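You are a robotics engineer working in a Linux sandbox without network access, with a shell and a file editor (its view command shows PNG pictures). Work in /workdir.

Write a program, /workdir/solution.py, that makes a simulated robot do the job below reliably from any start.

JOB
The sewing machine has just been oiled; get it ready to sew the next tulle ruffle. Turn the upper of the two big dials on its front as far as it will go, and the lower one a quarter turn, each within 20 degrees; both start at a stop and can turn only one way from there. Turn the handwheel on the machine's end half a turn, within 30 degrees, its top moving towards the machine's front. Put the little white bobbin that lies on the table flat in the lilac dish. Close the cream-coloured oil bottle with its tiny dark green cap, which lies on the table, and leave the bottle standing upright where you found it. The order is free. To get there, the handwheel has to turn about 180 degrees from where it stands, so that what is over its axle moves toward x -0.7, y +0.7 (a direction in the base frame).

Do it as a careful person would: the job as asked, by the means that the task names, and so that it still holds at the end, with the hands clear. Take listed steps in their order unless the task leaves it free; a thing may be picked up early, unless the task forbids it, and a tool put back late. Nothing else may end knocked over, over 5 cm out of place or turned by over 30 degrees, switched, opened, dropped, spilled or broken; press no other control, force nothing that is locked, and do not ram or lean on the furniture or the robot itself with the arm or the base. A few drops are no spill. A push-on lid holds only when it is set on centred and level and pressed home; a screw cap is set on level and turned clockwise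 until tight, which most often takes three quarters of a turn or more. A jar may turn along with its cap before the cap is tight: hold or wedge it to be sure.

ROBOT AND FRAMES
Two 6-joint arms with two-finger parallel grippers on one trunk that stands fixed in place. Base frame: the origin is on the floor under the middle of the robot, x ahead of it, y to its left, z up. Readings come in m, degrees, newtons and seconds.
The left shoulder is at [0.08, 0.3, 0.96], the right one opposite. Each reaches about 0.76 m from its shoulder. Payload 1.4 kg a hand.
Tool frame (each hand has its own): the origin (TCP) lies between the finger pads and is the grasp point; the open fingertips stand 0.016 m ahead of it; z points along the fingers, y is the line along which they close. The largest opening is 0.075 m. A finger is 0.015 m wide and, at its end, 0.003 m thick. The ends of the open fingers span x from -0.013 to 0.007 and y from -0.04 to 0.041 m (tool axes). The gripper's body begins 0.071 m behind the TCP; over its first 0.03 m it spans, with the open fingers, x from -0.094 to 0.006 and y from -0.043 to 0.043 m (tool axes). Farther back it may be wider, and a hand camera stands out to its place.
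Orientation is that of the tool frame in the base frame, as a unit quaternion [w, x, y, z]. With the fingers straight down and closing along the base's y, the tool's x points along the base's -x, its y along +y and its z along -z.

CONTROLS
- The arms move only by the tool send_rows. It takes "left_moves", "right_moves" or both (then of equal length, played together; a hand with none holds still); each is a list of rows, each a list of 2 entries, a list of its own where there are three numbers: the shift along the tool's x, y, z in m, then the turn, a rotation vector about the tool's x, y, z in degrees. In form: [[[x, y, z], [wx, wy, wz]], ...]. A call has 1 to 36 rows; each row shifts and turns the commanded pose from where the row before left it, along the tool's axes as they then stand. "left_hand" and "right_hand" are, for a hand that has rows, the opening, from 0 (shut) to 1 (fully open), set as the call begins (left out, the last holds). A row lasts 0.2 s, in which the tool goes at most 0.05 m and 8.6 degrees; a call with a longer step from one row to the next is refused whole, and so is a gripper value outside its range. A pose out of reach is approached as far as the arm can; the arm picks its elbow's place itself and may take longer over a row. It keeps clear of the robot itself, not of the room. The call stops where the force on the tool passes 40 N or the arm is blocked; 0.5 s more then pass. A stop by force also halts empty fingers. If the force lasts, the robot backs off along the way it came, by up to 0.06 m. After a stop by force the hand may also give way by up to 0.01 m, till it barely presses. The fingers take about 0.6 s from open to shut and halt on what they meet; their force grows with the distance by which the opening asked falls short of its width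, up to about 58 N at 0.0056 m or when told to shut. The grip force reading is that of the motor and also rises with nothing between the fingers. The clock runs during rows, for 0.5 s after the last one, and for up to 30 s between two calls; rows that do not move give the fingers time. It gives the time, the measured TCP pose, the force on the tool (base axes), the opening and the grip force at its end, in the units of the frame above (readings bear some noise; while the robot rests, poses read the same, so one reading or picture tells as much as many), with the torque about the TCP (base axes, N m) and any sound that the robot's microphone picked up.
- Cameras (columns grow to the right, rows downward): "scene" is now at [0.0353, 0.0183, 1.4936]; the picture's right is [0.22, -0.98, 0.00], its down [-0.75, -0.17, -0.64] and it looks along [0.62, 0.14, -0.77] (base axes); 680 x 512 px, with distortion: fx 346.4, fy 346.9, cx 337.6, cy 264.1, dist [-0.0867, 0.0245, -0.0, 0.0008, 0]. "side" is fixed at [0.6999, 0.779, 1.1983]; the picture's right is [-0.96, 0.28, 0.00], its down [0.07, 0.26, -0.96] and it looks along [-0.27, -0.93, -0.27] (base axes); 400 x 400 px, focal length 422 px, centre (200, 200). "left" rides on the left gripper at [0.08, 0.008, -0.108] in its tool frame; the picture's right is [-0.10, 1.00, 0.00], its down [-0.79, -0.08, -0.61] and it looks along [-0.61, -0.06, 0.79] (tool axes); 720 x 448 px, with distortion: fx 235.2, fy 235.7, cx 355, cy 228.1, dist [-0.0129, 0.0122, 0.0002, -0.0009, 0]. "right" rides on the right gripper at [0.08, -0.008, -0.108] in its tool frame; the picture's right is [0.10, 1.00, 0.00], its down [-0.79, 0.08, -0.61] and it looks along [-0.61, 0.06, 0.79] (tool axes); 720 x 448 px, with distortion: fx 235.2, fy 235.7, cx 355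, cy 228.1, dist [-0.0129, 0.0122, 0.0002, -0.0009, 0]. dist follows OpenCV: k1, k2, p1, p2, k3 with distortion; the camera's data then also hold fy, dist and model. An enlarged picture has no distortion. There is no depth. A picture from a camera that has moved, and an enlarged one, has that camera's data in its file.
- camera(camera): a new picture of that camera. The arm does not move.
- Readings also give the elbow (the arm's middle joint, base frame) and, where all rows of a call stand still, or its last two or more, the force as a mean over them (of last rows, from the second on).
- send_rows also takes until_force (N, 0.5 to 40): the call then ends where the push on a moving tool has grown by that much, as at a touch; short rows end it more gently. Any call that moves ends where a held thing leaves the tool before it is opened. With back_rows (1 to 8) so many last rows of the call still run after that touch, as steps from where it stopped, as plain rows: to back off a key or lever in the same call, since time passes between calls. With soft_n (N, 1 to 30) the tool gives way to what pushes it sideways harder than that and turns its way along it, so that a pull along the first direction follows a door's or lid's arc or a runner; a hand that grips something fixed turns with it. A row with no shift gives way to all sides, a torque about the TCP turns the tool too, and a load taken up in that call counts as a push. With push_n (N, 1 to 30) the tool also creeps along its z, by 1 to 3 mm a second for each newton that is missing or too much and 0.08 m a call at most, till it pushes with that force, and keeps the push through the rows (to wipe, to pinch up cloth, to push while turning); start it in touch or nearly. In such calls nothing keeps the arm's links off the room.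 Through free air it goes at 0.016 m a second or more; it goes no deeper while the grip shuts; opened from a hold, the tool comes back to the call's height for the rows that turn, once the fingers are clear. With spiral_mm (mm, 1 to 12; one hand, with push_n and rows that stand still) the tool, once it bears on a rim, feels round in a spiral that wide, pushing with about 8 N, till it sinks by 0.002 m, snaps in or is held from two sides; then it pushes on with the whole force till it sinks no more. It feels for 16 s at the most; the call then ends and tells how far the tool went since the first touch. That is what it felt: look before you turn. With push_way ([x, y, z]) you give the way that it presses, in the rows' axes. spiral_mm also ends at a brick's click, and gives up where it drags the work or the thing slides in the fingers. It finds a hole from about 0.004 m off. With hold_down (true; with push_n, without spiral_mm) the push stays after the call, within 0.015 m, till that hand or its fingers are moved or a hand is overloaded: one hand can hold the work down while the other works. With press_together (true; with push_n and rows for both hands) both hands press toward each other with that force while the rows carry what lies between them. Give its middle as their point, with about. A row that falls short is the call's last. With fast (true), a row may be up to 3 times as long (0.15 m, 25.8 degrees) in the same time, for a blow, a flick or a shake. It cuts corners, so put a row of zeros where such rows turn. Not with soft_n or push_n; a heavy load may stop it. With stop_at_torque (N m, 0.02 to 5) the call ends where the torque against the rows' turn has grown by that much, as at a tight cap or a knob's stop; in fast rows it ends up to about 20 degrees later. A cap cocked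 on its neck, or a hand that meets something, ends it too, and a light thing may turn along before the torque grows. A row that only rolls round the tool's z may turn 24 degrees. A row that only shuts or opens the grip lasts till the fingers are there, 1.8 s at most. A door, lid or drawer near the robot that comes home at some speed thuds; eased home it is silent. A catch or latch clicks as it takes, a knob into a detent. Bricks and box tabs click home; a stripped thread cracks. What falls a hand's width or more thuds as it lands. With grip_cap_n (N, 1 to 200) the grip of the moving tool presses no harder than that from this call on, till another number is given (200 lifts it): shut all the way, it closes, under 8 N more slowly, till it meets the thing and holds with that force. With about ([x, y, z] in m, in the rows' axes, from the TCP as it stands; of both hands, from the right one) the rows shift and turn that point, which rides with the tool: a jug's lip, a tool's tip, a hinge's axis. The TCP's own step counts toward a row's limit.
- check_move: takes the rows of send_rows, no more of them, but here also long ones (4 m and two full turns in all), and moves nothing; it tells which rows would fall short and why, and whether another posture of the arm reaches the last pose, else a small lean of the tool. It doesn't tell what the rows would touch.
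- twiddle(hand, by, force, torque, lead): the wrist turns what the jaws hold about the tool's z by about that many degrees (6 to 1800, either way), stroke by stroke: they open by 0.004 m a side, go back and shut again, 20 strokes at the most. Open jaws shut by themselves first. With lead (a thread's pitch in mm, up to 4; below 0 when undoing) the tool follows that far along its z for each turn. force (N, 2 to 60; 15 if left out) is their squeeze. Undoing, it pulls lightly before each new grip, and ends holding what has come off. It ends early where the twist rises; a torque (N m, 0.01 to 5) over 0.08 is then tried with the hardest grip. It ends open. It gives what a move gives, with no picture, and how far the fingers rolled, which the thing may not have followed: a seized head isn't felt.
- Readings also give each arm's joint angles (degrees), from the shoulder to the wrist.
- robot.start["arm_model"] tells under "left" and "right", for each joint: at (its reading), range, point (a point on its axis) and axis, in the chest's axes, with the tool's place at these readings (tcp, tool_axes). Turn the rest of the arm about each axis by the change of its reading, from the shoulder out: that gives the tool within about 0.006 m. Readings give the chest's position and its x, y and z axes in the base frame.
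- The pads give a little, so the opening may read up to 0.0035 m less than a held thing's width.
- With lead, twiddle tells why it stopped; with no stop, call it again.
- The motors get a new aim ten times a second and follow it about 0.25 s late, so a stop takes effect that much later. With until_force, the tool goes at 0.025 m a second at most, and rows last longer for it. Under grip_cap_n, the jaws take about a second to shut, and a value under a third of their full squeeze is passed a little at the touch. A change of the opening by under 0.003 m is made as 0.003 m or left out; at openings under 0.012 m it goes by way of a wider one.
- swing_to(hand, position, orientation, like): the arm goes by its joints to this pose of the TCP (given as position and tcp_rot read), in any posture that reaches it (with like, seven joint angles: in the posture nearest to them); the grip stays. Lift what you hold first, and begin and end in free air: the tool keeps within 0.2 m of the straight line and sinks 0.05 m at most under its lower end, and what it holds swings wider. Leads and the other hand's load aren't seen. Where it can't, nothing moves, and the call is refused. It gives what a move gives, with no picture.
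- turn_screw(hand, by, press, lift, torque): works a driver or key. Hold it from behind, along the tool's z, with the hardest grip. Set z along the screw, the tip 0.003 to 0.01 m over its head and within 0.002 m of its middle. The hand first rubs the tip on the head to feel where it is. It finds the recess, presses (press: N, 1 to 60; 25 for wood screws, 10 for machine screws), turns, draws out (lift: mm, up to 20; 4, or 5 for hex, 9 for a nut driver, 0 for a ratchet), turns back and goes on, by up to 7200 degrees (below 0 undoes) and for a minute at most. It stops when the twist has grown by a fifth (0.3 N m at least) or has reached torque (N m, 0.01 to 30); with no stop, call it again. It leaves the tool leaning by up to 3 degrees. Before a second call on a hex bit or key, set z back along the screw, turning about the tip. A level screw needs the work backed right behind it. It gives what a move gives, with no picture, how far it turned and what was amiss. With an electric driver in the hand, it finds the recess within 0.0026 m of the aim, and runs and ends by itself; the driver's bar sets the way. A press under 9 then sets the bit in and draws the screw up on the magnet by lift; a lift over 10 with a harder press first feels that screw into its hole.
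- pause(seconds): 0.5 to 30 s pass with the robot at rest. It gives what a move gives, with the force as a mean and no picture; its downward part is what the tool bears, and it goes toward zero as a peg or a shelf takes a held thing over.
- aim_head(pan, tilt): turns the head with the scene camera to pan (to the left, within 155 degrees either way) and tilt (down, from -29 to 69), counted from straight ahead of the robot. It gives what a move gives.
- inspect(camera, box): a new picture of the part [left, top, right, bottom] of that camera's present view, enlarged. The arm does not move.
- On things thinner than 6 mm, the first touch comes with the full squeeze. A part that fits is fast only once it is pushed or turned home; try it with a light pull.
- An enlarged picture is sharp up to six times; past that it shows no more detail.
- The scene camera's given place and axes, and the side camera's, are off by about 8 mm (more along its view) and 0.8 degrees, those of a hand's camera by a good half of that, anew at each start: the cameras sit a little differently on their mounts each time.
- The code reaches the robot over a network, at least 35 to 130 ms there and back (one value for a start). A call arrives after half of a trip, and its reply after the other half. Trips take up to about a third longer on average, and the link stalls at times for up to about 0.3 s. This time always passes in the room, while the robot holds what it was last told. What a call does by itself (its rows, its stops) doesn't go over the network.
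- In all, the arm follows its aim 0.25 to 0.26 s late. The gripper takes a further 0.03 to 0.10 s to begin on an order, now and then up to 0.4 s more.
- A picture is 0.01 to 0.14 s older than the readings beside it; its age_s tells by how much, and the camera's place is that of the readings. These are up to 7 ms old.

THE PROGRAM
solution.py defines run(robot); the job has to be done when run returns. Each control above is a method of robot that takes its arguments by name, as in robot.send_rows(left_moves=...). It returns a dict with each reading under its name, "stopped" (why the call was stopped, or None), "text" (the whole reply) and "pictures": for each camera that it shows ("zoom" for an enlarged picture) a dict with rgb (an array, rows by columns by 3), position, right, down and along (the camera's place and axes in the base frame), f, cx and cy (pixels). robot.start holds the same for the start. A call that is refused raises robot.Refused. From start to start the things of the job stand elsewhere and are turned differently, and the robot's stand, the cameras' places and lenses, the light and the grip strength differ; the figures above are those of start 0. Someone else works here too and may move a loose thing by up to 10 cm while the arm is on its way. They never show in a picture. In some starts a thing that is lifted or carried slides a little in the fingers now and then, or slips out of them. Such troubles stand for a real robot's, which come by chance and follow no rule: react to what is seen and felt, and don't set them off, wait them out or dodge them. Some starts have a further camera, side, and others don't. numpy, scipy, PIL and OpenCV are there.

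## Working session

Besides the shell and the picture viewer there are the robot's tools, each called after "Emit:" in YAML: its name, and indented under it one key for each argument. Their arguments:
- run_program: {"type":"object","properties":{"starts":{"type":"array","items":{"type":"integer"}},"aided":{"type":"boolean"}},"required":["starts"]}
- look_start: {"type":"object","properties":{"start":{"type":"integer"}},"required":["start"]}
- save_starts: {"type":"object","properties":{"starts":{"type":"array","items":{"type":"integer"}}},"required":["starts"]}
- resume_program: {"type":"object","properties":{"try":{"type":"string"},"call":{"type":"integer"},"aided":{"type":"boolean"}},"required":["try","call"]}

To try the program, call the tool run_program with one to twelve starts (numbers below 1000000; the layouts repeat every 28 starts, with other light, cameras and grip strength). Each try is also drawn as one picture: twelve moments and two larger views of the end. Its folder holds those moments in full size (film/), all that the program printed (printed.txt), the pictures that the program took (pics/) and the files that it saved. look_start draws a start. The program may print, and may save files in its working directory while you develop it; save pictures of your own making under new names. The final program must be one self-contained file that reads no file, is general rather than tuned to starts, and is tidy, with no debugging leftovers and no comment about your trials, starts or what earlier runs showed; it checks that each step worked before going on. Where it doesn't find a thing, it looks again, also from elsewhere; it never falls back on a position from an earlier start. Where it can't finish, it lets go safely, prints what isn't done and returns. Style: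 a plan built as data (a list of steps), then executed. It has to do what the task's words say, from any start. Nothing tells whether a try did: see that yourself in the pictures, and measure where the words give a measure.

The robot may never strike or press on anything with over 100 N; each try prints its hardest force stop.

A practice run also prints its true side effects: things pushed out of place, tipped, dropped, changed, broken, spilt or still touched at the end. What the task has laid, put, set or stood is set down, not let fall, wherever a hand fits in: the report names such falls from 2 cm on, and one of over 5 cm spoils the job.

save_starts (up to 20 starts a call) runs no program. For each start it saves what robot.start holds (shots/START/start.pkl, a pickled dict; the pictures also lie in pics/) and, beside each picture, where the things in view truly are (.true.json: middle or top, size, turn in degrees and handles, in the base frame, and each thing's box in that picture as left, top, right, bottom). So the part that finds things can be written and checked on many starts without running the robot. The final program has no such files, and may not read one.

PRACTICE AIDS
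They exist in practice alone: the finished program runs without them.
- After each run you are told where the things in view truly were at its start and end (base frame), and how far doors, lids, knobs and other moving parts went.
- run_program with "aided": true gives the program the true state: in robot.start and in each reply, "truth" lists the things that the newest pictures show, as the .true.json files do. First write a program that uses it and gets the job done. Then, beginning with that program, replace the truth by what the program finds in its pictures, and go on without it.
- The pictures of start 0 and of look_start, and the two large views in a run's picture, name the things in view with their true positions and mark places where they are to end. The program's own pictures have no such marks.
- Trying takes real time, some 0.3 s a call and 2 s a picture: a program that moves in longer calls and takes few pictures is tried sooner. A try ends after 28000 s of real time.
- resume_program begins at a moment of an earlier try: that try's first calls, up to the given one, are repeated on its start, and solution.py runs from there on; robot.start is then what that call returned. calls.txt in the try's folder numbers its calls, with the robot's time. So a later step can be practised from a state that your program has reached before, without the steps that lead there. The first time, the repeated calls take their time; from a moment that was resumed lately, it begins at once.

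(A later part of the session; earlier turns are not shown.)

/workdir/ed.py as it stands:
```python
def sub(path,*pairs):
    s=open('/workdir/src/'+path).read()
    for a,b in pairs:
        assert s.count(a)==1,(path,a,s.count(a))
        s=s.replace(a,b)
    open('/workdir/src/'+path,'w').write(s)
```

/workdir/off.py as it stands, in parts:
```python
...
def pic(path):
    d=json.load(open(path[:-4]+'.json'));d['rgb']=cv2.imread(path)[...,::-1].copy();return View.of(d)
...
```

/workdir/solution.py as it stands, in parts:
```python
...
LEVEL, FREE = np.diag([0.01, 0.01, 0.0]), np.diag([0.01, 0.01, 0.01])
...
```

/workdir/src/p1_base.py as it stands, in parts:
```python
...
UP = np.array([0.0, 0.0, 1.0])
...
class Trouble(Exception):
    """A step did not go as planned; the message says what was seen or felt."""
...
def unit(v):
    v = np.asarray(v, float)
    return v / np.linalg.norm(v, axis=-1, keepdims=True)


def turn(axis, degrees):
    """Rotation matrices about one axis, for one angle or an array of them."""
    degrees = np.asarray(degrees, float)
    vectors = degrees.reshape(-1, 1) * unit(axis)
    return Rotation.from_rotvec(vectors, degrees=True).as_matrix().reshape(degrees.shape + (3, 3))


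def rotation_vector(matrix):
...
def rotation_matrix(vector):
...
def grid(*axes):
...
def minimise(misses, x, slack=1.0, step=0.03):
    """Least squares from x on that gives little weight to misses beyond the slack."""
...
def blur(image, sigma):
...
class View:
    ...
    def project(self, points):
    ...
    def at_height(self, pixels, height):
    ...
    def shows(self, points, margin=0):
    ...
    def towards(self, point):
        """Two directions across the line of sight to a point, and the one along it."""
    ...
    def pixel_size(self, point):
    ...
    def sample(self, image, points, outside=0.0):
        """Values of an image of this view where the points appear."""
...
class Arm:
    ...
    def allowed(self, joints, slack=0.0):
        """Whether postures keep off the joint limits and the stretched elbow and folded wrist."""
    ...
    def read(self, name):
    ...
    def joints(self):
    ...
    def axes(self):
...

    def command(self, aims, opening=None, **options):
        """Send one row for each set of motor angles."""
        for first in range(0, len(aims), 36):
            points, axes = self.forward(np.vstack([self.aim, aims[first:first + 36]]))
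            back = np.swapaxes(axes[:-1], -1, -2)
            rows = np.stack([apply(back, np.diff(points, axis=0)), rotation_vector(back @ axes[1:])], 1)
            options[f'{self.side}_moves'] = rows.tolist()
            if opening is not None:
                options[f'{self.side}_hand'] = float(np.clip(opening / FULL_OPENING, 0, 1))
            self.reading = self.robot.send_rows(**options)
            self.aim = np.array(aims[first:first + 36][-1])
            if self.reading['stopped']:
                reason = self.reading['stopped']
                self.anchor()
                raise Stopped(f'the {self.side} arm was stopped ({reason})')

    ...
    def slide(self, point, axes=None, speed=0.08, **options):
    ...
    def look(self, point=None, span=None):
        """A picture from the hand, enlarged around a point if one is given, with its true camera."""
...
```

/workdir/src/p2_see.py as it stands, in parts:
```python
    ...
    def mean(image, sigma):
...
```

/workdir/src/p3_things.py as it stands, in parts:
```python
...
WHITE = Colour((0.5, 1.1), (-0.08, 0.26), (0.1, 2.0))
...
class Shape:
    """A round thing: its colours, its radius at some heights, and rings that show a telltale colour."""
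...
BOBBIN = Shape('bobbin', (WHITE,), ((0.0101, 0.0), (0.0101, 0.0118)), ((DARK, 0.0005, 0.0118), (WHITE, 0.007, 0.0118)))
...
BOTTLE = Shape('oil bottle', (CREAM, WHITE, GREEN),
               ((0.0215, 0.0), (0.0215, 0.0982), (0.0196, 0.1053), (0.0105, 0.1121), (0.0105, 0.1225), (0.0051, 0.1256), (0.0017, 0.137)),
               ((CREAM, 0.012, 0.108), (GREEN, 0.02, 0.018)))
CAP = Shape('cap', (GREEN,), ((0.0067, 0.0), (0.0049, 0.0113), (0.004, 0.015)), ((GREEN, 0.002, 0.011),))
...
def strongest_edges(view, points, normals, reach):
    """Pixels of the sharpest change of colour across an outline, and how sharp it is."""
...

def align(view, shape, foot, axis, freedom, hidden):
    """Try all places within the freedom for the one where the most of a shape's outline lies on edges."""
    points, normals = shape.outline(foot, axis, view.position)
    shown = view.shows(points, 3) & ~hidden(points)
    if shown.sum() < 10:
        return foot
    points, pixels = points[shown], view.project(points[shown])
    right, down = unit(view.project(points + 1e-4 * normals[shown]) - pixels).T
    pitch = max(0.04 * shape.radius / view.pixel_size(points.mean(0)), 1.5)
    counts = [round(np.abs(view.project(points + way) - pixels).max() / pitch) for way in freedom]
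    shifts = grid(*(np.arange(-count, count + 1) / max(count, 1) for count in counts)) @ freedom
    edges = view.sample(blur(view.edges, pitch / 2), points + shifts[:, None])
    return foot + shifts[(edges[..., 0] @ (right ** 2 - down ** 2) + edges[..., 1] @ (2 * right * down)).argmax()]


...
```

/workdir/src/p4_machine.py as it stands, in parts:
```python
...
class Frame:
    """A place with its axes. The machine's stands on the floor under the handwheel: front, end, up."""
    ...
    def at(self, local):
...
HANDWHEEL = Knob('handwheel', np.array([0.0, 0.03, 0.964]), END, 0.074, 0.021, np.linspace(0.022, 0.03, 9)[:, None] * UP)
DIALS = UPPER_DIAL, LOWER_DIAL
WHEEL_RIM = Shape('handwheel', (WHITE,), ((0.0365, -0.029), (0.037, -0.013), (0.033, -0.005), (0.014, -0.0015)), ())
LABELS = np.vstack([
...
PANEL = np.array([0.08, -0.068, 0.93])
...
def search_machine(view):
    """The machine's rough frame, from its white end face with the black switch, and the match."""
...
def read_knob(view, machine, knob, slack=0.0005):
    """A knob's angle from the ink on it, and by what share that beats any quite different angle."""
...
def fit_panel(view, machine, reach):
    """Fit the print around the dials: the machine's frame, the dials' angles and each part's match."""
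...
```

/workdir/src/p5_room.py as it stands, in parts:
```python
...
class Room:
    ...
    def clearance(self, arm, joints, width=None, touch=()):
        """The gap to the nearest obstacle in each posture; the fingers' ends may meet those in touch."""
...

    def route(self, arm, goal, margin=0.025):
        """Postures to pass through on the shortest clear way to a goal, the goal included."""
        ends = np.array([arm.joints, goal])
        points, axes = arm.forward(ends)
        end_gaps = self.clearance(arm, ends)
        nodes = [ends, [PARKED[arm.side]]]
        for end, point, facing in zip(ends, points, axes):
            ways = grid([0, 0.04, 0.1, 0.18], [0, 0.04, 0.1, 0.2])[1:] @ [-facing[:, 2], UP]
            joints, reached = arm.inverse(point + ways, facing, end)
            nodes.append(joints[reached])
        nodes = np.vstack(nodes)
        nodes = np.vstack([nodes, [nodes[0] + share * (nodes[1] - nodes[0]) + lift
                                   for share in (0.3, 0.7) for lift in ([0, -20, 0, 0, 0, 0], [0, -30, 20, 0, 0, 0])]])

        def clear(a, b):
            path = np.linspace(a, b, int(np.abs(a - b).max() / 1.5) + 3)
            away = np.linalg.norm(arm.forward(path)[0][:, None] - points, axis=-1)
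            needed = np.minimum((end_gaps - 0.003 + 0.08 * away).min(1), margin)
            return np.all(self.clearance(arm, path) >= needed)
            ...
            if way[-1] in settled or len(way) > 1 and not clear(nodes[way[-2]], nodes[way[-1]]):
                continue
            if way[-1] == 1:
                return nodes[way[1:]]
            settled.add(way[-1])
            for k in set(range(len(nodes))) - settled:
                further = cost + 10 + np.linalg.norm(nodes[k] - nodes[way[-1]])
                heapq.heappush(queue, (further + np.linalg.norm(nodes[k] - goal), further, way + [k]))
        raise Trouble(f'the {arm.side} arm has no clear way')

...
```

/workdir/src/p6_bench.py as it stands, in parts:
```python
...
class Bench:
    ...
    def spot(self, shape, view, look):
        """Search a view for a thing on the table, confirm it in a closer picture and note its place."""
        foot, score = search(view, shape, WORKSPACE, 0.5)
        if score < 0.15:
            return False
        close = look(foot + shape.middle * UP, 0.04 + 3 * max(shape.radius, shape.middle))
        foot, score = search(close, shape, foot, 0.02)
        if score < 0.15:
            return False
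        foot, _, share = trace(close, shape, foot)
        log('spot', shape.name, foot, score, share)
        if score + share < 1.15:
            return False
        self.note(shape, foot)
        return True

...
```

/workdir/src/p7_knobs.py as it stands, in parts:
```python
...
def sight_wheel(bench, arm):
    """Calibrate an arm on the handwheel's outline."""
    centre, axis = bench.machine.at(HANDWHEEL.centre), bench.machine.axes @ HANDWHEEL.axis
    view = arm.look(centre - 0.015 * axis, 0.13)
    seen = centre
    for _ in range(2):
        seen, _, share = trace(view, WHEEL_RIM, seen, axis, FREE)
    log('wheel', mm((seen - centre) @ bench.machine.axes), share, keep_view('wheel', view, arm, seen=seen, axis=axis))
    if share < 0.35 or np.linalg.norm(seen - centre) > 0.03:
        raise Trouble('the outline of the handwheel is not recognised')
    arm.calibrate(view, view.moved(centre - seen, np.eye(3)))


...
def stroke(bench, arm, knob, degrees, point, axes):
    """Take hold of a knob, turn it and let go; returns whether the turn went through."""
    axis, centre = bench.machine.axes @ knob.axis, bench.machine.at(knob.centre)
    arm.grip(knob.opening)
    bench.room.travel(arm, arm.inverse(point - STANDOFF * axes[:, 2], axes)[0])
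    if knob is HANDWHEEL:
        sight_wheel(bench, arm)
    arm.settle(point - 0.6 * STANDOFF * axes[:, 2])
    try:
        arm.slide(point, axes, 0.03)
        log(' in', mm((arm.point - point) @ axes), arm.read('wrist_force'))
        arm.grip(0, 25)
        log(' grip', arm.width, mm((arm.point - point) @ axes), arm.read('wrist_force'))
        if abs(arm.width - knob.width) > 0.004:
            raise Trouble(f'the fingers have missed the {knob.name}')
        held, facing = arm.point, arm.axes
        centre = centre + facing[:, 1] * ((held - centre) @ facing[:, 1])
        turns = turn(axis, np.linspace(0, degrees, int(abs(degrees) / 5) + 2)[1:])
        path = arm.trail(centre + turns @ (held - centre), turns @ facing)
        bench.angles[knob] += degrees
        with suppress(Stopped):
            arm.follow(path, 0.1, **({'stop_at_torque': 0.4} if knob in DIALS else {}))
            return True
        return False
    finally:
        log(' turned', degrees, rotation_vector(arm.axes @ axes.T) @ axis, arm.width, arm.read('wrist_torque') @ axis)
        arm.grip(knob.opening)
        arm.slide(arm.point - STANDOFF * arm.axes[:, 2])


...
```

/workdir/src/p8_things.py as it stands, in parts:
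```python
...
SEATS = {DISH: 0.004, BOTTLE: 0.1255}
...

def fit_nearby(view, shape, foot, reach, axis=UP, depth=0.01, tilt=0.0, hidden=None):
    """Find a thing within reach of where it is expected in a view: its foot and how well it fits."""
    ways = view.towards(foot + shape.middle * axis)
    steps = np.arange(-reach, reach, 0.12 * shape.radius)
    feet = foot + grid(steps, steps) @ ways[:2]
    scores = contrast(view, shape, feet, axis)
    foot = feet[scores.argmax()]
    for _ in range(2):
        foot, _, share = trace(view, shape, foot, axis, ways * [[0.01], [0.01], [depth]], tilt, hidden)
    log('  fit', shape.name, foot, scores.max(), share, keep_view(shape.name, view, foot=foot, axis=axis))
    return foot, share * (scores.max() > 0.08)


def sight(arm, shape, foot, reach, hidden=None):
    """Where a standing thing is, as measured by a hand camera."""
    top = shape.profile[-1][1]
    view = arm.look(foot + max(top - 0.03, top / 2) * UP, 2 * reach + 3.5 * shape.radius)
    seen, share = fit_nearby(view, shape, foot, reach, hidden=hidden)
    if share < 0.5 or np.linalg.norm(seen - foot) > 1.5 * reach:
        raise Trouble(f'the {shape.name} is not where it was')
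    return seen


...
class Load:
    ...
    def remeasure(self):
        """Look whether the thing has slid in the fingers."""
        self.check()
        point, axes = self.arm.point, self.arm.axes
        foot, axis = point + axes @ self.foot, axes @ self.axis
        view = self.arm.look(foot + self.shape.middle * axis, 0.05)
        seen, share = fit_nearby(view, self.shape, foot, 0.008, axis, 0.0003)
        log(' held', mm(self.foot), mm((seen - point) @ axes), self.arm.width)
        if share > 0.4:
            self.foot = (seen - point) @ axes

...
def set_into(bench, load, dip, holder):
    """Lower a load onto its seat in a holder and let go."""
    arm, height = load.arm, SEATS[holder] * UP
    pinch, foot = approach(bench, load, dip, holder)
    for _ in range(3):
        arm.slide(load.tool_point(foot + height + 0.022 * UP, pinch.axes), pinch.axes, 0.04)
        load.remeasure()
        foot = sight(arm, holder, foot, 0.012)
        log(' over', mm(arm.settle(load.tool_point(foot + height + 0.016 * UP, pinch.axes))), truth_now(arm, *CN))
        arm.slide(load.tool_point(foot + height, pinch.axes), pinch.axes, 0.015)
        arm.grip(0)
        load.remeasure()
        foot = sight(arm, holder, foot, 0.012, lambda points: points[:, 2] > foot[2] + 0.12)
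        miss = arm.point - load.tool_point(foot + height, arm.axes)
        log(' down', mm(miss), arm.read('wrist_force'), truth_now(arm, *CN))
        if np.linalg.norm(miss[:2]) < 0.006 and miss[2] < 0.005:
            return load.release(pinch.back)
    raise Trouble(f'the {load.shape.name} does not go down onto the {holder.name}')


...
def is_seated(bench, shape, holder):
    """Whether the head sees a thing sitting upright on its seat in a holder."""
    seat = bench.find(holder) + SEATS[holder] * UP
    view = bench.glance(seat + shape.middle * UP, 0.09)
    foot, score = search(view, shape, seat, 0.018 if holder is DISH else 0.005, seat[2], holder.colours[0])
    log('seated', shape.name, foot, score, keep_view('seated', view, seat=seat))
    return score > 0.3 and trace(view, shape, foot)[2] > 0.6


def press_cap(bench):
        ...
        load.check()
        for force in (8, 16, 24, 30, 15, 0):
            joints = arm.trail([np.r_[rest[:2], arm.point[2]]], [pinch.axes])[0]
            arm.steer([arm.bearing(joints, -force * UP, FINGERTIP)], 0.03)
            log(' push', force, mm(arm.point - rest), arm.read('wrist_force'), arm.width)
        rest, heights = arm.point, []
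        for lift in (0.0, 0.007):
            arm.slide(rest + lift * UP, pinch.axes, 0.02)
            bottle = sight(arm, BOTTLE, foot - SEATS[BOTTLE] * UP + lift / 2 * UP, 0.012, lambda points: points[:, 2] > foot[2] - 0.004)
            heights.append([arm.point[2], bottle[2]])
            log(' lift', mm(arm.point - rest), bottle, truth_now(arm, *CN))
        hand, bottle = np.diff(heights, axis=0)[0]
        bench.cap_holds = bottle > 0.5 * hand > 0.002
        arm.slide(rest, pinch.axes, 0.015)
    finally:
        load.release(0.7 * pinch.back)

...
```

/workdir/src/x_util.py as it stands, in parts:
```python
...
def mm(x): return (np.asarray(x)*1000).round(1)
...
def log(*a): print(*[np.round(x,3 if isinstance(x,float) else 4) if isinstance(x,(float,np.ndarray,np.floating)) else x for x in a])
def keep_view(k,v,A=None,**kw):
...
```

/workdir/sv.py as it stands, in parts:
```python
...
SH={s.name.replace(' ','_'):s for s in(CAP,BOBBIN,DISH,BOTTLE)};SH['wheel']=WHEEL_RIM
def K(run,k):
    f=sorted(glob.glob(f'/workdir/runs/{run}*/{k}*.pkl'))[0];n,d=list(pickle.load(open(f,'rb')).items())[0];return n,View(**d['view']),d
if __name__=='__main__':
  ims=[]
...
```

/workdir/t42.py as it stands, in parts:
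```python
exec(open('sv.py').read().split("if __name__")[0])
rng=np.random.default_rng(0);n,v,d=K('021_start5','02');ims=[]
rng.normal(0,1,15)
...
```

View /tmp/m.png

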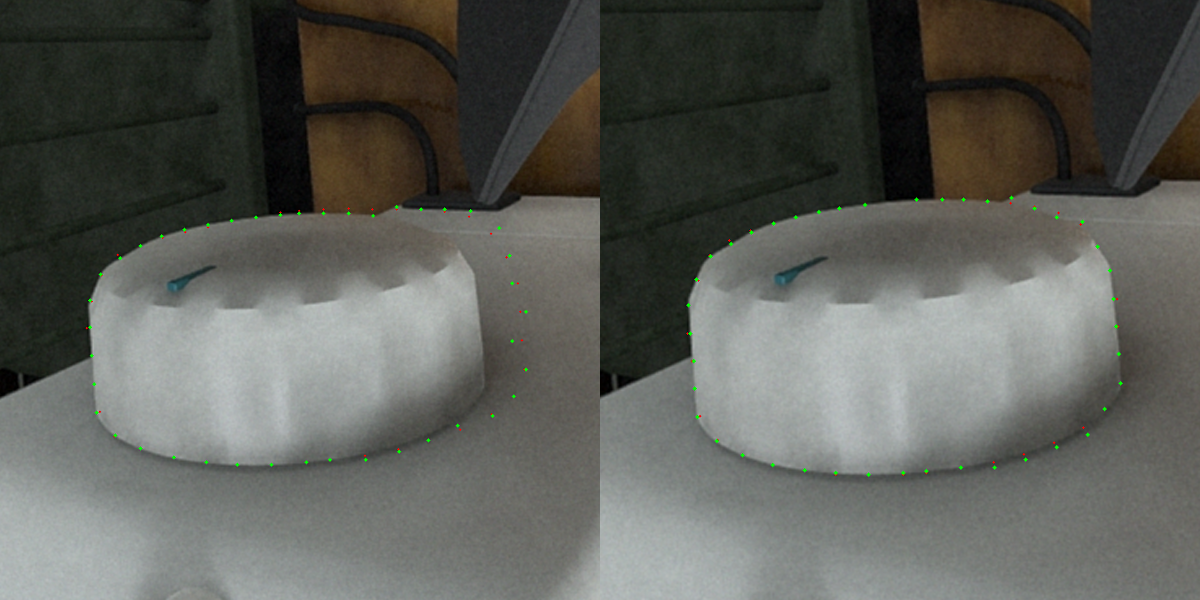

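```bash
cd /workdir && python - <<'E'
s=open('src/p3_things.py').read()
s=s[:s.index("def align(")]+'''def edge_match(view, points, normals, shifts, slack):
    """How much of an outline lies on edges that run its way, give or take some pixels, for each of some shifts."""
    right, down = unit(view.project(points + 1e-4 * normals) - view.project(points)).T
    edges = view.sample(blur(view.edges, slack), points + shifts[:, None])
    return (edges[..., 0] @ (right ** 2 - down ** 2) + edges[..., 1] @ (2 * right * down)) / len(points)


def trace(view, shape, foot, freedom, axis=UP, tilt=0.0, hidden=lambda points: np.False_):
    """Fit a shape to the edges in a view; it may shift by up to the rows of freedom and tilt by some degrees.

    Returns the foot, the axis and how well the visible outline matches, from 0 to 1.
    """
    pixel, pivot = view.pixel_size(foot + 1.6 * shape.middle * axis), 1.6 * shape.middle * axis

    def pose(x):
        rotation = rotation_matrix(x[3:] * tilt)
        return foot + x[:3] @ freedom + pivot - rotation @ pivot, rotation

    def outline(x):
        place, rotation = pose(x)
        points, normals = shape.outline(place, rotation @ axis, view.position)
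        shown = view.shows(points, 3) & ~hidden(points)
        return points[shown], normals[shown]

    def refine(x):
        for reach in np.maximum(np.array([0.08, 0.05, 0.05]) * shape.radius, 3 * pixel):
            (place, rotation), (points, normals) = pose(x), outline(x)
            if len(points) < 10:
                return 0.0, x
            pixels, sharpness = strongest_edges(view, points, normals, reach)
            seen = sharpness >= 0.08 * np.percentile(sharpness, 80)
            ways = unit(view.project(points + 1e-4 * normals) - view.project(points)) * 3 * pixel / reach

            def misses(x, local=(points - place) @ rotation):
                place, rotation = pose(x)
                return np.r_[np.sum((view.project(place + local @ rotation.T) - pixels) * ways, -1)[seen], x / 2]

            x = minimise(misses, x, step=0.003)
        return edge_match(view, *outline(x), np.zeros((1, 3)), 1.0)[0], x

    points, normals = outline(np.zeros(6))
    if len(points) < 10:
        return foot, axis, 0.0
    pitch = max(0.04 * shape.radius / pixel, 1.5)
    counts = [round(np.abs(view.project(points + way) - view.project(points)).max() / pitch) for way in freedom]
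    tries = grid(*(np.arange(-count, count + 1) / max(count, 1) for count in counts))
    matches = edge_match(view, points, normals, tries @ freedom, pitch / 2).reshape(2 * np.array(counts) + 1)
    order = np.argsort(-matches.max((0, 1)))[:4]
    starts = [tries.reshape(-1, 2 * counts[2] + 1, 3)[matches[..., depth].argmax(), depth] for depth in order]
    match, x = max((refine(np.r_[start, 0, 0, 0]) for start in starts), key=lambda result: result[0])
    place, rotation = pose(x)
    return place, rotation @ axis, match
'''
open('src/p3_things.py','w').write(s)
E
cat > t43.py <<'E'
exec(open('sv.py').read().split("if __name__")[0])
def mk(x): return Shape('w',(WHITE,),((x[0]/1e3,-.029),(.037,x[2]/1e3),(x[3]/1e3,x[1]/1e3),(x[4]/1e3,x[5]/1e3)),())
Vs=[[v,d['seen']+.009*unit(d['seen']-v.position),d['axis'],d['seen']] for n,v,d in(K('021_start5',k) for k in('01','02','03','04'))]
x=np.array([36.3,-4,-11.7,32.5,15,-1.5]);AX=Vs[0][2]
def cost(x):
    S=mk(x);return -np.mean([edge_match(v,*S.outline(f,a,v.position),np.zeros((1,3)),1.5)[0] for v,f,a,_ in Vs])
sp=Shape.spacing;Shape.spacing=.0015
for it,st in enumerate((1,.6,.4,.6,.3,.2,.4,.2,.1)):
    for e in Vs: e[1],e[2],sh=trace(e[0],mk(x),e[1],e[0].towards(e[1])*.003,AX,2)
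    c=cost(x)
    for k in range(len(x)):
        for s in(st,-st):
            while True:
                y=x.copy();y[k]+=s;cy=cost(y)
                if cy<c-1e-4 and y[5]>y[1]: x,c=y,cy
                else: break
print(x.round(1),c);Shape.spacing=sp;rng=np.random.default_rng(0)
for v,f,a,s0 in Vs:
    o=[];t=time.time()
    for i in range(5):
        f0=s0+rng.normal(0,.006,3);f,a,sh=trace(v,mk(x),f0,v.towards(f0)*[[.02],[.02],[.025]],AX,2);o.append(np.r_[mm((f-s0)@v.axes),round(sh,2)].round(2))
    f0=f+[0,0,.05];print(*o,a,round(time.time()-t,1),'wrong',trace(v,mk(x),f0,v.towards(f0)*[[.01],[.01],[.025]],AX,2)[2].round(2))
E
python t43.py
```

```text
[ 36.1  -4.9 -12.4  32.1  15.1  -1.1] -0.5619411959871147
[ 2.1  -0.5   9.1   0.67] [ 2.1  -0.5   9.1   0.67] [ 2.1  -0.5   9.1   0.67] [ 2.1  -0.5   9.    0.67] [ 2.1  -0.5   9.1   0.67] [-0.726  -0.6868  0.0335] 0.8 wrong 0.17
[0.5 0.7 4.9 0.6] [0.5 0.7 5.  0.6] [0.1 0.7 4.6 0.6] [0.1 0.7 4.6 0.6] [0.1  0.8  4.2  0.61] [-0.7262 -0.686   0.0445] 0.8 wrong 0.17
[ 1.8  -0.4   8.2   0.66] [ 1.8  -0.4   8.2   0.66] [ 1.8  -0.4   8.2   0.66] [ 1.8  -0.4   8.2   0.66] [ 1.8  -0.4   8.2   0.66] [-0.7164 -0.6967  0.0379] 0.7 wrong 0.14
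[0.2  0.8  3.6  0.65] [0.1  0.8  3.3  0.65] [0.4  0.8  3.8  0.65] [0.5  0.8  3.6  0.65] [0.3  0.9  3.2  0.65] [-0.7265 -0.6871  0.0116] 0.7 wrong 0.03
```

```bash
cd /workdir && python - <<'E'
from ed import sub
sub('p4_machine.py',("((0.0365, -0.029), (0.037, -0.013), (0.033, -0.005), (0.014, -0.0015))","((0.0361, -0.029), (0.037, -0.0124), (0.0321, -0.0049), (0.0151, -0.0011))"))
sub('p5_room.py',
("    def route(self, arm, goal, margin=0.025):",'''    def way_out(self, arm, joints):
        """Postures in which an arm gets ever more room, from a given one on."""
        steps = grid(*[[-1, 0, 1]] * 6)
        steps = 3 * unit(steps[np.isin(np.abs(steps).sum(1), (1, 2))])
        way, gap = [joints], self.clearance(arm, joints)
        while gap < 0.045 and len(way) < 13:
            options = way[-1] + steps
            gaps = self.clearance(arm, options) - ~arm.allowed(options, slack=10)
            way.append(options[gaps.argmax()])
            gap = gaps.max()
        return way[:0:-2]

    def route(self, arm, goal, margin=0.025):'''),
("            nodes.append(joints[reached])\n","            nodes += [joints[reached], *self.way_out(arm, end)]\n"),
("        raise Trouble(f'the {arm.side} arm has no clear way')","        if margin > 0.01:\n            return self.route(arm, goal, 0.005)\n        raise Trouble(f'the {arm.side} arm has no clear way')"))
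sub('p6_bench.py',("""        foot, _, share = trace(close, shape, foot)
        log('spot', shape.name, foot, score, share)
        if score + share < 1.15:""","""        foot, _, match = trace(close, shape, foot, np.diag([0.4, 0.4, 0.0]) * shape.radius)
        log('spot', shape.name, foot, score, match, keep_view(shape.name, close, foot=foot, axis=UP))
        if score + match < 0.8:"""))
sub('p7_knobs.py',("""    seen = centre
    for _ in range(2):
        seen, _, share = trace(view, WHEEL_RIM, seen, axis, FREE)
""","""    seen, _, match = trace(view, WHEEL_RIM, centre, 0.025 * view.towards(centre), axis, 2)
"""),("axes), share, keep","axes), match, keep"),("if share < 0.35 or np.linalg.norm(seen - centre) > 0.03:","if match < 0.3:"),
("        log(' in', mm(","        log(' in', peek(bench, arm, knob), mm("),
("    try:\n        arm.slide(point, axes, 0.03)","    log(' near', peek(bench, arm, knob), mm((arm.point - point) @ axes), mm((centre - point) @ axes), rotation_vector(axes.T @ arm.axes).round(1))\n    try:\n        arm.slide(point, axes, 0.03)"))
sub('p8_things.py',("tilt=0.0, hidden=None):","**options):"),
("""    foot = feet[scores.argmax()]
    for _ in range(2):
        foot, _, share = trace(view, shape, foot, axis, ways * [[0.01], [0.01], [depth]], tilt, hidden)
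    log('  fit', shape.name, foot, scores.max(), share, keep_view(shape.name, view, foot=foot, axis=axis))
    return foot, share * (scores.max() > 0.08)
""","""    foot, tilted, match = trace(view, shape, feet[scores.argmax()], ways * [[0.4 * shape.radius], [0.4 * shape.radius], [depth]],
                                axis, **options)
    log('  fit', shape.name, foot, scores.max(), match, keep_view(shape.name, view, foot=foot, axis=tilted))
    return foot + SEATS.get(shape, 0.0) * (tilted - axis), match * (scores.max() > 0.08)
"""),("depth=0.01,","depth=0.015,"),
("def sight(arm, shape, foot, reach, hidden=None):","def sight(arm, shape, foot, reach, **options):"),
("""    seen, share = fit_nearby(view, shape, foot, reach, hidden=hidden)
    if share < 0.5 or np.linalg.norm(seen - foot) > 1.5 * reach:""","""    seen, match = fit_nearby(view, shape, foot, reach, tilt=2 * (shape is BOTTLE), **options)
    if match < 0.3:"""),
("seen, share = fit_nearby(view, self.shape","seen, match = fit_nearby(view, self.shape"),("if share > 0.4:","if match > 0.25:"),
("0.012, lambda points: points[:, 2] > foot[2] + 0.12)","0.012, hidden=lambda points: points[:, 2] > foot[2] + 0.12)"),
("0.012, lambda points: points[:, 2] > foot[2] - 0.004)","0.012, hidden=lambda points: points[:, 2] > foot[2] - 0.004)"),
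("    return score > 0.3 and trace(view, shape, foot)[2] > 0.6","    return score > 0.3"))
E
cat >> src/x_util.py <<'E'
def peek(bench,arm,knob):
    if knob is not HANDWHEEL: return ''
    c,a=bench.machine.at(HANDWHEEL.centre),bench.machine.axes@HANDWHEEL.axis;v=arm.look(c-.015*a,.13);f,t,m=trace(v,WHEEL_RIM,c,.012*v.towards(c),a,2)
    return mm((f-arm.point)@arm.axes),round(float(m),2),keep_view('wheel',v,seen=f,axis=t)
E
cat > e13.py <<'E'
PLAN=PLAN[2:]
E
sh mk.sh e13.py
```

```text
(no output)
```

Emit:
run_program:
  starts: [5]
  aided: true

```text
start 5: the program ran to its end; ended at 400 s after 303 calls; force stops 0; side effects: none; picture: runs/022_start5/film.png
truly, at the start (base frame, m): stitch length dial middle [0.666, 0.138, 0.971], turned to 0.0 degrees (shut 0.0, open 180.0); stitch pattern dial middle [0.664, 0.137, 0.873], turned to 0.0 degrees (shut 0.0, open 180.0); handwheel middle [0.663, 0.024, 0.964], turned to 0.0 degrees (shut 0.0, open 360.0); wound bobbin middle [0.322, 0.037, 0.756], turned -128.0 degrees; lilac dish top [0.238, 0.144, 0.754], turned 122.0 degrees; machine oil bottle middle [0.396, -0.091, 0.818], turned 149.0 degrees; starch spray bottle middle [0.521, -0.136, 0.865], turned 173.0 degrees; gathered tulle ruffle middle [0.575, 0.373, 0.78], its own corners [[0.48, 0.344, 0.751], [0.609, 0.463, 0.786], [0.616, 0.47, 0.812], [0.499, 0.363, 0.816]], 44% lying open; starch spray trigger middle [0.524, -0.115, 0.94], turned to -0.0 degrees (shut 0.0, open 22.0); lilac dish middle [0.238, 0.144, 0.761], turned 122.0 degrees; starch spray bottle middle [0.603, -0.134, 0.865], turned 177.0 degrees; starch spray trigger middle [0.604, -0.112, 0.94], turned to -0.0 degrees (shut 0.0, open 22.0); flowered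 saucer middle [0.533, 0.064, 0.764], turned -135.0 degrees; oil bottle cap middle [0.559, -0.049, 0.757], turned -135.0 degrees; power switch middle [0.64, 0.063, 0.861], turned to 14.0 degrees (shut -14.0, open 14.0); bobbin winder middle [0.676, 0.085, 1.029], slid to 0.0 (shut 0.0, open 0.008)
truly, at the end (base frame, m): stitch length dial middle [0.666, 0.138, 0.971], turned to 0.0 degrees (shut 0.0, open 180.0); stitch pattern dial middle [0.664, 0.137, 0.873], turned to 0.0 degrees (shut 0.0, open 180.0); handwheel middle [0.663, 0.024, 0.964], turned to 173.8 degrees (shut 0.0, open 360.0); wound bobbin middle [0.234, 0.147, 0.76], turned -120.0 degrees; lilac dish top [0.238, 0.144, 0.754], turned 122.0 degrees; machine oil bottle middle [0.395, -0.089, 0.818], turned 148.0 degrees; starch spray trigger middle [0.524, -0.115, 0.94], turned to -0.0 degrees (shut 0.0, open 22.0); oil bottle cap middle [0.395, -0.089, 0.883], turned -162.0 degrees; starch spray bottle middle [0.521, -0.136, 0.865], turned 173.0 degrees; starch spray trigger middle [0.604, -0.112, 0.94], turned to -0.0 degrees (shut 0.0, open 22.0); tulle roll middle [0.509, -0.707, 1.22], turned -135.0 degrees; starch spray bottle middle [0.603, -0.134, 0.865], turned 177.0 degrees; gathered tulle ruffle middle [0.575, 0.373, 0.78], its own corners [[0.48, 0.344, 0.751], [0.609, 0.463, 0.786], [0.616, 0.47, 0.812], [0.499, 0.363, 0.816]], 44% lying open
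truly, parts that move: stitch length dial turns from 0 (shut) to 180 (open) degrees: 0 at the start, 0 to 0 on the way, 0 at the end; stitch pattern dial turns from 0 (shut) to 180 (open) degrees: 0 at the start, 0 to 0 on the way, 0 at the end; handwheel turns from 0 (shut) to 360 (open) degrees: 0 at the start, 0 to 186.5 on the way, 173.8 at the end; starch spray trigger turns from 0 (shut) to 22 (open) degrees: -0 at the start, -0 to -0 on the way, -0 at the end; starch spray trigger turns from 0 (shut) to 22 (open) degrees: -0 at the start, -0 to -0 on the way, -0 at the end; power switch turns from -14 (shut) to 14 (open) degrees: 14 at the start, 14 to 14 on the way, 14 at the end; bobbin winder slides from 0 (shut) to 8 (open) mm: 0 at the start, 0 to 0 on the way, 0 at the end; winder shaft turns from 0 (shut) to 360 (open) degrees: -0 at the start, -0 to -0 on the way, -0 at the end
ttle [ 0.416  -0.1125  0.7621] 0.2518 0.798 63_oil_bottle
 down [ 1.2 -1.5 -0.1] [ 3.  -3.2  1.1] [([0.395, -0.09, 0.884], -159.0, 1), ([0.395, -0.09, 0.818], 148.0, 0)]
press right 90 0.024 [-0.866 -0.5   -0.   ]
  fit cap [ 0.3973 -0.0947  0.8799] 0.6209 0.833 64_cap
  fit cap [ 0.3966 -0.093   0.8799] 0.6922 0.806 65_cap
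 low [ 0.  -0.6 -1.1]
 settled [-0.   0.6  1.1] [4.5 2.5 0.8]
  fit cap [ 0.3965 -0.0924  0.8798] 0.6891 0.765 66_cap
 push 8 [-0.2  0.2 -1.7] [3.8 3.2 8.4] 0.01
 push 16 [ 0.4 -0.5 -3.5] [ 0.5  1.1 14.8] 0.01
 push 24 [-0.1 -0.2 -4.4] [-2.1 -1.5 23.1] 0.01
 push 30 [-1.   0.2 -6. ] [-2.8 -1.3 27.2] 0.01
 push 15 [-0.1 -0.1 -3.7] [-3.6 -2.2 14.1] 0.01
 push 0 [-0.6  0.3 -1.7] [-3.9 -1.7 -0.3] 0.01
  fit oil bottle [ 0.3964 -0.0933  0.7536] 0.7016 0.805 67_oil_bottle
 lift [-0.2  0.2 -0. ] [ 0.3952 -0.0935  0.7536] [([0.395, -0.09, 0.883], -162.0, 1), ([0.395, -0.09, 0.819], 148.0, 0)]
  fit oil bottle [ 0.3968 -0.0922  0.7601] 0.7054 0.813 68_oil_bottle
 lift [ 0.4 -0.1  6.7] [ 0.3961 -0.0936  0.7601] [([0.396, -0.09, 0.89], -162.0, 1), ([0.395, -0.089, 0.825], 148.0, 1)]
spot oil bottle [ 0.4019 -0.0918  0.75  ] 0.801 0.779 69_oil_bottle
seated cap [ 0.3998 -0.0915  0.8755] 0.473 70_seated
read handwheel 179.0 0.8968 71_read
spot dish [0.2401 0.1426 0.75  ] 0.449 0.81 72_dish
seated bobbin [0.2378 0.1473 0.754 ] 0.211 73_seated
spot dish [0.2401 0.1426 0.75  ] 0.469 0.816 74_dish
spot bobbin [ 0.5942 -0.1373  0.75  ] 0.321 0.252 75_bobbin
spot bobbin [0.5584 0.4628 0.75  ] 0.169 0.153 76_bobbin
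spot bobbin [ 0.3104 -0.0758  0.75  ] 0.247 0.236 77_bobbin
spot bobbin [0.2378 0.1467 0.75  ] 0.161 0.728 78_bobbin
lay the bobbin in the dish: no hand has room to take the bobbin
spot dish [0.2401 0.1426 0.75  ] 0.482 0.796 79_dish
seated bobbin [0.2378 0.1473 0.754 ] 0.209 80_seated
spot dish [0.2401 0.1426 0.75  ] 0.459 0.815 81_dish
spot bobbin [ 0.594  -0.1377  0.75  ] 0.321 0.21 82_bobbin
spot bobbin [0.5745 0.3327 0.75  ] 0.166 0.101 83_bobbin
spot bobbin [0.558  0.4623 0.75  ] 0.169 0.188 84_bobbin
spot bobbin [ 0.3106 -0.0758  0.75  ] 0.244 0.249 85_bobbin
spot bobbin [0.2377 0.1467 0.75  ] 0.161 0.746 86_bobbin
lay the bobbin in the dish: no hand has room to take the bobbin
spot dish [0.2401 0.1426 0.75  ] 0.481 0.817 87_dish
seated bobbin [0.2378 0.1473 0.754 ] 0.203 88_seated
spot oil bottle [ 0.4019 -0.0918  0.75  ] 0.744 0.791 89_oil_bottle
seated cap [ 0.3998 -0.0915  0.8755] 0.475 90_seated
Not done: lay the bobbin in the dish.
```

```bash
cd /workdir && grep -v "^spot" runs/022_start5/printed.txt | cut -c1-175 | sed -n 4,84p
```

```text
read handwheel 355.0 0.9019 00_read
wheel [10.1  6.   6.9] 0.626 04_wheel
handwheel left 157.5 70.0
wheel [ 5.4 -4.7 -5.3] 0.627 05_wheel
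 near (array([-7.3, -0.3, 21.4]), 0.57, '06_wheel') [ -0.9  -0.  -21. ] [-8.  -0.   1.3] [ 0.1 -1.3 -0.4]
 in (array([-4.1, -1. ,  3.9]), 0.53, '07_wheel') [-2.3 -4.2 -1.2] [-9.7  5.7 -2.7]
 grip 0.072 [-2.2 -5.4 -0.8] [-3.3  1.7 -0.1]
 turned 70.0 65.882 0.072 0.067
handwheel left 157.5 70.0
wheel [-0.2  0.3  0.7] 0.663 08_wheel
 near (array([-8. , -0.6, 22.6]), 0.61, '09_wheel') [ -0.2  -0.1 -21.7] [-8.  -0.   1.3] [-0.9 -0.2 -1. ]
 in (array([-4. , -0.9,  3.3]), 0.55, '10_wheel') [-1.9 -5.  -0.7] [-11.7   9.1  -3.5]
 grip 0.073 [-1.7 -5.3 -0.8] [ 5.7 -6.5  2.8]
 turned 70.0 66.411 0.073 0.01
handwheel left 132.0 40.0
wheel [-3.4  0.5  1. ] 0.66 11_wheel
 near (array([-7.2, -2. , 19.9]), 0.67, '12_wheel') [  0.6   0.6 -20.6] [-6.7 -0.   0.1] [-1.3 -0.8 -1.6]
 in (array([-2.8, -0.4,  1.3]), 0.59, '13_wheel') [-1.  -3.3 -1.7] [-5.5  4.2  0.7]
 grip 0.073 [-1.4 -4.4 -1.2] [-8.7  6.1  0.2]
 turned 40.0 37.313 0.073 -0.103
read handwheel 191.0 0.8941 14_read
wheel [ 2.1  5.4 -4.8] 0.667 15_wheel
handwheel left 108.0 -16.0
wheel [ 4.7 -4.6 -0.4] 0.667 16_wheel
 near (array([-5.9, -0.2, 20.8]), 0.63, '17_wheel') [ -0.1   0.4 -20.7] [-6.7 -0.   0.1] [ 0.3 -0.9  0.9]
 in (array([-3. ,  0.3,  1.8]), 0.47, '18_wheel') [-0.8  0.7 -2.1] [-6.2  4.7  2.3]
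 grip 0.073 [-0.5  0.  -1.9] [-5.1  4.3  2. ]
 turned -16.0 -13.569 0.073 0.211
read handwheel 179.0 0.8949 19_read
seated bobbin None 0.0 21_seated
carry bobbin left 90 0.027 [-0.7071  0.7071 -0.    ] [0.   0.   0.07]
  fit bobbin [0.338  0.0118 0.7532] 0.9656 0.824 24_bobbin
  fit bobbin [0.3366 0.0133 0.7481] 0.8703 0.828 25_bobbin
 low [0.5 0.1 0.7]
 settled [-0.5 -0.1 -0.7] [-2.5  1.3  2.6]
  fit bobbin [0.3374 0.0152 0.7463] 0.651 0.706 26_bobbin
  fit dish [0.2577 0.1159 0.7639] 0.2864 0.499 27_dish
  fit bobbin [0.258  0.114  0.7878] 0.1591 0.512 28_bobbin
 held [-1.8  0.  18.1] [-2.5 -0.6 18.9] 0.02
  fit dish [0.2566 0.1149 0.7586] 0.6509 0.669 29_dish
 over [-0.6  0.2 -0.2] [([0.559, -0.049, 0.757], -135.0, 0), ([0.396, -0.091, 0.818], 149.0, 0)]
  fit bobbin [0.2514 0.1177 0.7579] 0.1331 0.148 30_bobbin
 held [-2.5 -0.6 18.9] [ 2.4 -1.6 22.8] 0.02
  fit dish [0.2568 0.1148 0.7543] 0.4927 0.564 31_dish
 down [-1.1  0.4  3.5] [-0.7 -0.5  1.3] [([0.559, -0.049, 0.757], -135.0, 0), ([0.396, -0.091, 0.818], 149.0, 0)]
seated bobbin [0.2378 0.1473 0.754 ] 0.203 33_seated
lay the bobbin in the dish: no hand has room to take the bobbin
seated bobbin [0.236  0.1469 0.754 ] 0.206 37_seated
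lay the bobbin in the dish: no hand has room to take the bobbin
seated bobbin [0.2369 0.1471 0.754 ] 0.205 44_seated
lay the bobbin in the dish: no hand has room to take the bobbin
seated bobbin [0.2369 0.1471 0.754 ] 0.21 51_seated
seated cap None 0.0 53_seated
carry cap left 55 0.011 [-0.671   0.4698 -0.5736] [-0.0329  0.023   0.0573]
  fit cap [ 0.5809 -0.0611  0.753 ] 0.8032 0.736 56_cap
  fit cap [ 0.5724 -0.0533  0.748 ] 0.8672 0.621 57_cap
 low [-2.9  1.5 -0.4]
 settled [-0.5  0.7 -0.2] [ 5.9 -4.4 -1.4]
  fit cap [ 0.5739 -0.0522  0.7491] 0.193 0.614 58_cap
  fit oil bottle [ 0.4171 -0.1166  0.7659] 0.5424 0.736 59_oil_bottle
  fit cap [ 0.4107 -0.1105  0.9147] 0.2069 0.408 60_cap
 held [ 3.7  0.  19.5] [ 3.  -1.  19.7] 0.011
  fit oil bottle [ 0.4155 -0.1138  0.7624] 0.2954 0.76 61_oil_bottle
 over [-0.3 -0.6 -0.4] [([0.395, -0.091, 0.901], -159.0, 2), ([0.396, -0.091, 0.818], 149.0, 0)]
  fit cap [ 0.4139 -0.1091  0.8874] 0.1874 0.437 62_cap
 held [ 3.  -1.  19.7] [ 2.8 -1.  19.9] 0.011
  fit oil bottle [ 0.416  -0.1125  0.7621] 0.2518 0.798 63_oil_bottle
 down [ 1.2 -1.5 -0.1] [ 3.  -3.2  1.1] [([0.395, -0.09, 0.884], -159.0, 1), ([0.395, -0.09, 0.818], 148.0, 0)]
press right 90 0.024 [-0.866 -0.5   -0.   ]
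  fit cap [ 0.3973 -0.0947  0.8799] 0.6209 0.833 64_cap
  fit cap [ 0.3966 -0.093   0.8799] 0.6922 0.806 65_cap
 low [ 0.  -0.6 -1.1]
 settled [-0.   0.6  1.1] [4.5 2.5 0.8]
  fit cap [ 0.3965 -0.0924  0.8798] 0.6891 0.765 66_cap
 push 8 [-0.2  0.2 -1.7] [3.8 3.2 8.4] 0.01
 push 16 [ 0.4 -0.5 -3.5] [ 0.5  1.1 14.8] 0.01
 push 24 [-0.1 -0.2 -4.4] [-2.1 -1.5 23.1] 0.01
 push 30 [-1.   0.2 -6. ] [-2.8 -1.3 27.2] 0.01
 push 15 [-0.1 -0.1 -3.7] [-3.6 -2.2 14.1] 0.01
 push 0 [-0.6  0.3 -1.7] [-3.9 -1.7 -0.3] 0.01
  fit oil bottle [ 0.3964 -0.0933  0.7536] 0.7016 0.805 67_oil_bottle
```

```bash
cd /workdir && python sv.py 4 340 022_start5:24,26,27,28,29,30,31,33,58,60,62,70
```

```text
(no output)
```

View /tmp/m.png

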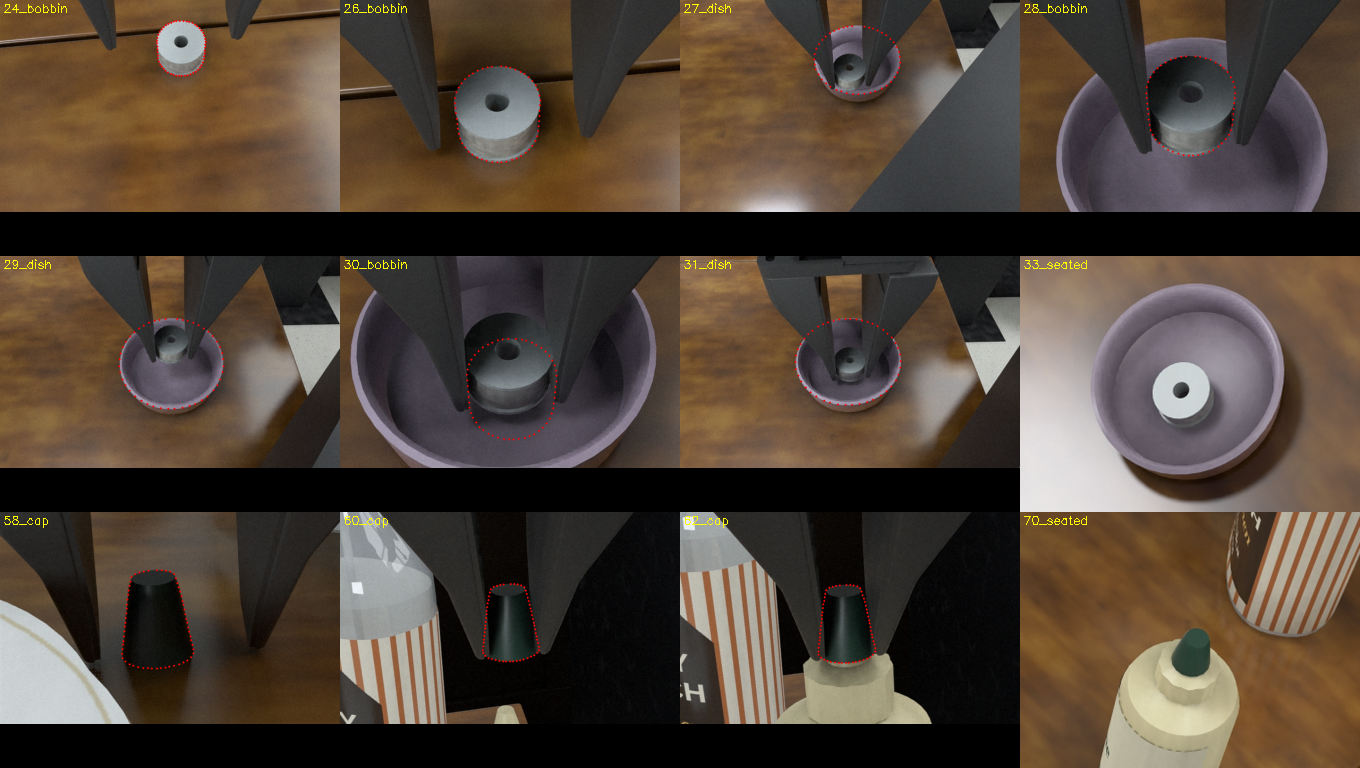

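```bash
cd /workdir && sed -i "s/pitch = max(0.04 \* shape.radius/pitch = max(0.06 * shape.radius/" src/p3_things.py && cat > t44.py <<'E'
exec(open('sv.py').read().split("if __name__")[0])
R='022_start5';rng=np.random.default_rng(1)
for k in'24 25 26 27 28 29 30 31 56 57 58 59 60 61 62 63 64 66 67'.split():
    n,v,d=K(R,k);S=SH[n[3:]];held=k in('28','30','60','62');r=.008 if held else .025 if k in('24','27','56','59','64') else .012;t=time.time()
    f0=d['foot']+rng.uniform(-.5,.5,3)*r*(not held);ax=d['axis'] if held else UP
    f,a,m=trace(v,S,f0,v.towards(f0+S.middle*UP)*[[r],[r],[.0003 if held else .015]],ax,2*(S is BOTTLE));t=time.time()-t
    f1=f0+v.towards(f0)[0]*(r+1.3*S.radius);w=trace(v,S,f1,v.towards(f1)*[[r],[r],[.015]],ax,2*(S is BOTTLE))[2]
    print(n,mm(f+SEATS.get(S,0)*(a-ax)-d['foot']-SEATS.get(S,0)*(d['axis']-ax)),'%.2f wrong %.2f %.1fs'%(m,w,t),end=' | ' if int(k)%2 else '\n')
print()
for k,S,r in(('21',BOBBIN,.014),('33',BOBBIN,.014),('53',CAP,.005),('70',CAP,.005)):
    n,v,d=K(R,k);f,a,m=trace(v,S,d['seat'],np.diag([r,r,0]));print(n,mm(f-d['seat']),round(m,2))
P=sorted(glob.glob('runs/022_start5/pics/*_scene.png'));W=pic(P[1]);M=search_machine(W)[0]
Z=[pic(p) for p in sorted(glob.glob('runs/022_start5/pics/*_zoom.png'))[:12]]
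z=[v for v in Z if v.position[2]>1.4][0];F=fit_panel(z,M,.012)[0];ax=turn(UP,np.degrees(np.arctan2(F.axes[1,0],F.axes[0,0])));M=Frame(z.at_height(z.project(F.at(PANEL)),PANEL[2])-ax@PANEL,ax)
for k,tr in(('00',0),('14',186.5),('19',173.8)):
    n,v,d=K(R,k);c=M.at(HANDWHEEL.centre);f,a,m=trace(v,WHEEL_RIM,c,v.towards(c)*[[.008],[.008],[0]],M.axes[:,1])
    print(tr,mm((f-c)@M.axes),round(m,2),[read_knob(v,Frame(M.origin+f-c+e*M.axes[:,1],M.axes),HANDWHEEL,.001)[0] for e in(0,-.002,-.004)],[read_knob(v,Frame(M.origin+e*M.axes[:,1],M.axes),HANDWHEEL,.001)[0] for e in(0,-.002,-.004)])
for k in('33','70','75','72'):
    n,v,d=K(R,k);p=v.at_height(grid(*[np.arange(20,s-20,20) for s in v.size]),.75);print(n,np.median(v.sample(v.smooth,p)/W.sample(W.smooth,p),0).round(2))
E
python t44.py
```

```text
24_bobbin [ 0. -0. -0.] 0.82 wrong 0.33 0.5s
25_bobbin [ 0. -0. -0.] 0.83 wrong 0.17 0.2s | 26_bobbin [ 0. -0. -0.] 0.71 wrong 0.14 0.2s
27_dish [-0. -0.  0.] 0.50 wrong 0.12 0.2s | 28_bobbin [ 0.1 -0.1 -0.2] 0.51 wrong 0.17 0.1s
29_dish [ 0. -0. -0.] 0.67 wrong 0.17 0.1s | 30_bobbin [ 4.3 -3.2  3.2] 0.48 wrong 0.26 0.1s
31_dish [-0.1  0.1  0.3] 0.56 wrong 0.18 0.2s | 56_cap [-0.  0.  0.] 0.74 wrong 0.74 1.2s
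57_cap [-0.  0.  0.] 0.62 wrong 0.11 0.3s | 58_cap [-0.  0.  0.] 0.61 wrong 0.12 0.3s
59_oil_bottle [ 0.3 -0.4 -0.3] 0.73 wrong 0.24 0.3s | 60_cap [ 0.1 -0.1 -0. ] 0.41 wrong 0.09 0.1s
61_oil_bottle [ 0.1 -0.1  0. ] 0.76 wrong 0.25 0.2s | 62_cap [ 0.1 -0.1 -0. ] 0.44 wrong 0.17 0.1s
63_oil_bottle [-0.3  0.3  0. ] 0.65 wrong 0.24 0.2s | 64_cap [ 0.  0. -0.] 0.83 wrong 0.83 1.0s
66_cap [ 0.  0. -0.] 0.77 wrong 0.34 0.2s
67_oil_bottle [ 0.1  0.1 -0. ] 0.67 wrong 0.30 0.2s | 
21_seated [-13.8 -13.3   0. ] 0.15
33_seated [-3.5  3.2  0. ] 0.78
53_seated [-5.9  5.9  0. ] 0.27
70_seated [-1.5  0.3  0. ] 0.84
0 [-3.   1.2  1.5] 0.36 [np.float64(4.0), np.float64(1.0), np.float64(357.0)] [np.float64(355.0), np.float64(351.0), np.float64(347.0)]
186.5 [-2.7  1.   1.4] 0.35 [np.float64(183.0), np.float64(187.0), np.float64(190.0)] [np.float64(192.0), np.float64(195.0), np.float64(198.0)]
173.8 [-1.4  0.5  0.8] 0.38 [np.float64(175.0), np.float64(179.0), np.float64(184.0)] [np.float64(179.0), np.float64(184.0), np.float64(188.0)]
33_seated [0.82 0.82 0.81]
70_seated [0.84 0.83 0.82]
75_bobbin [0.83 0.83 0.82]
72_dish [0.82 0.81 0.81]
```

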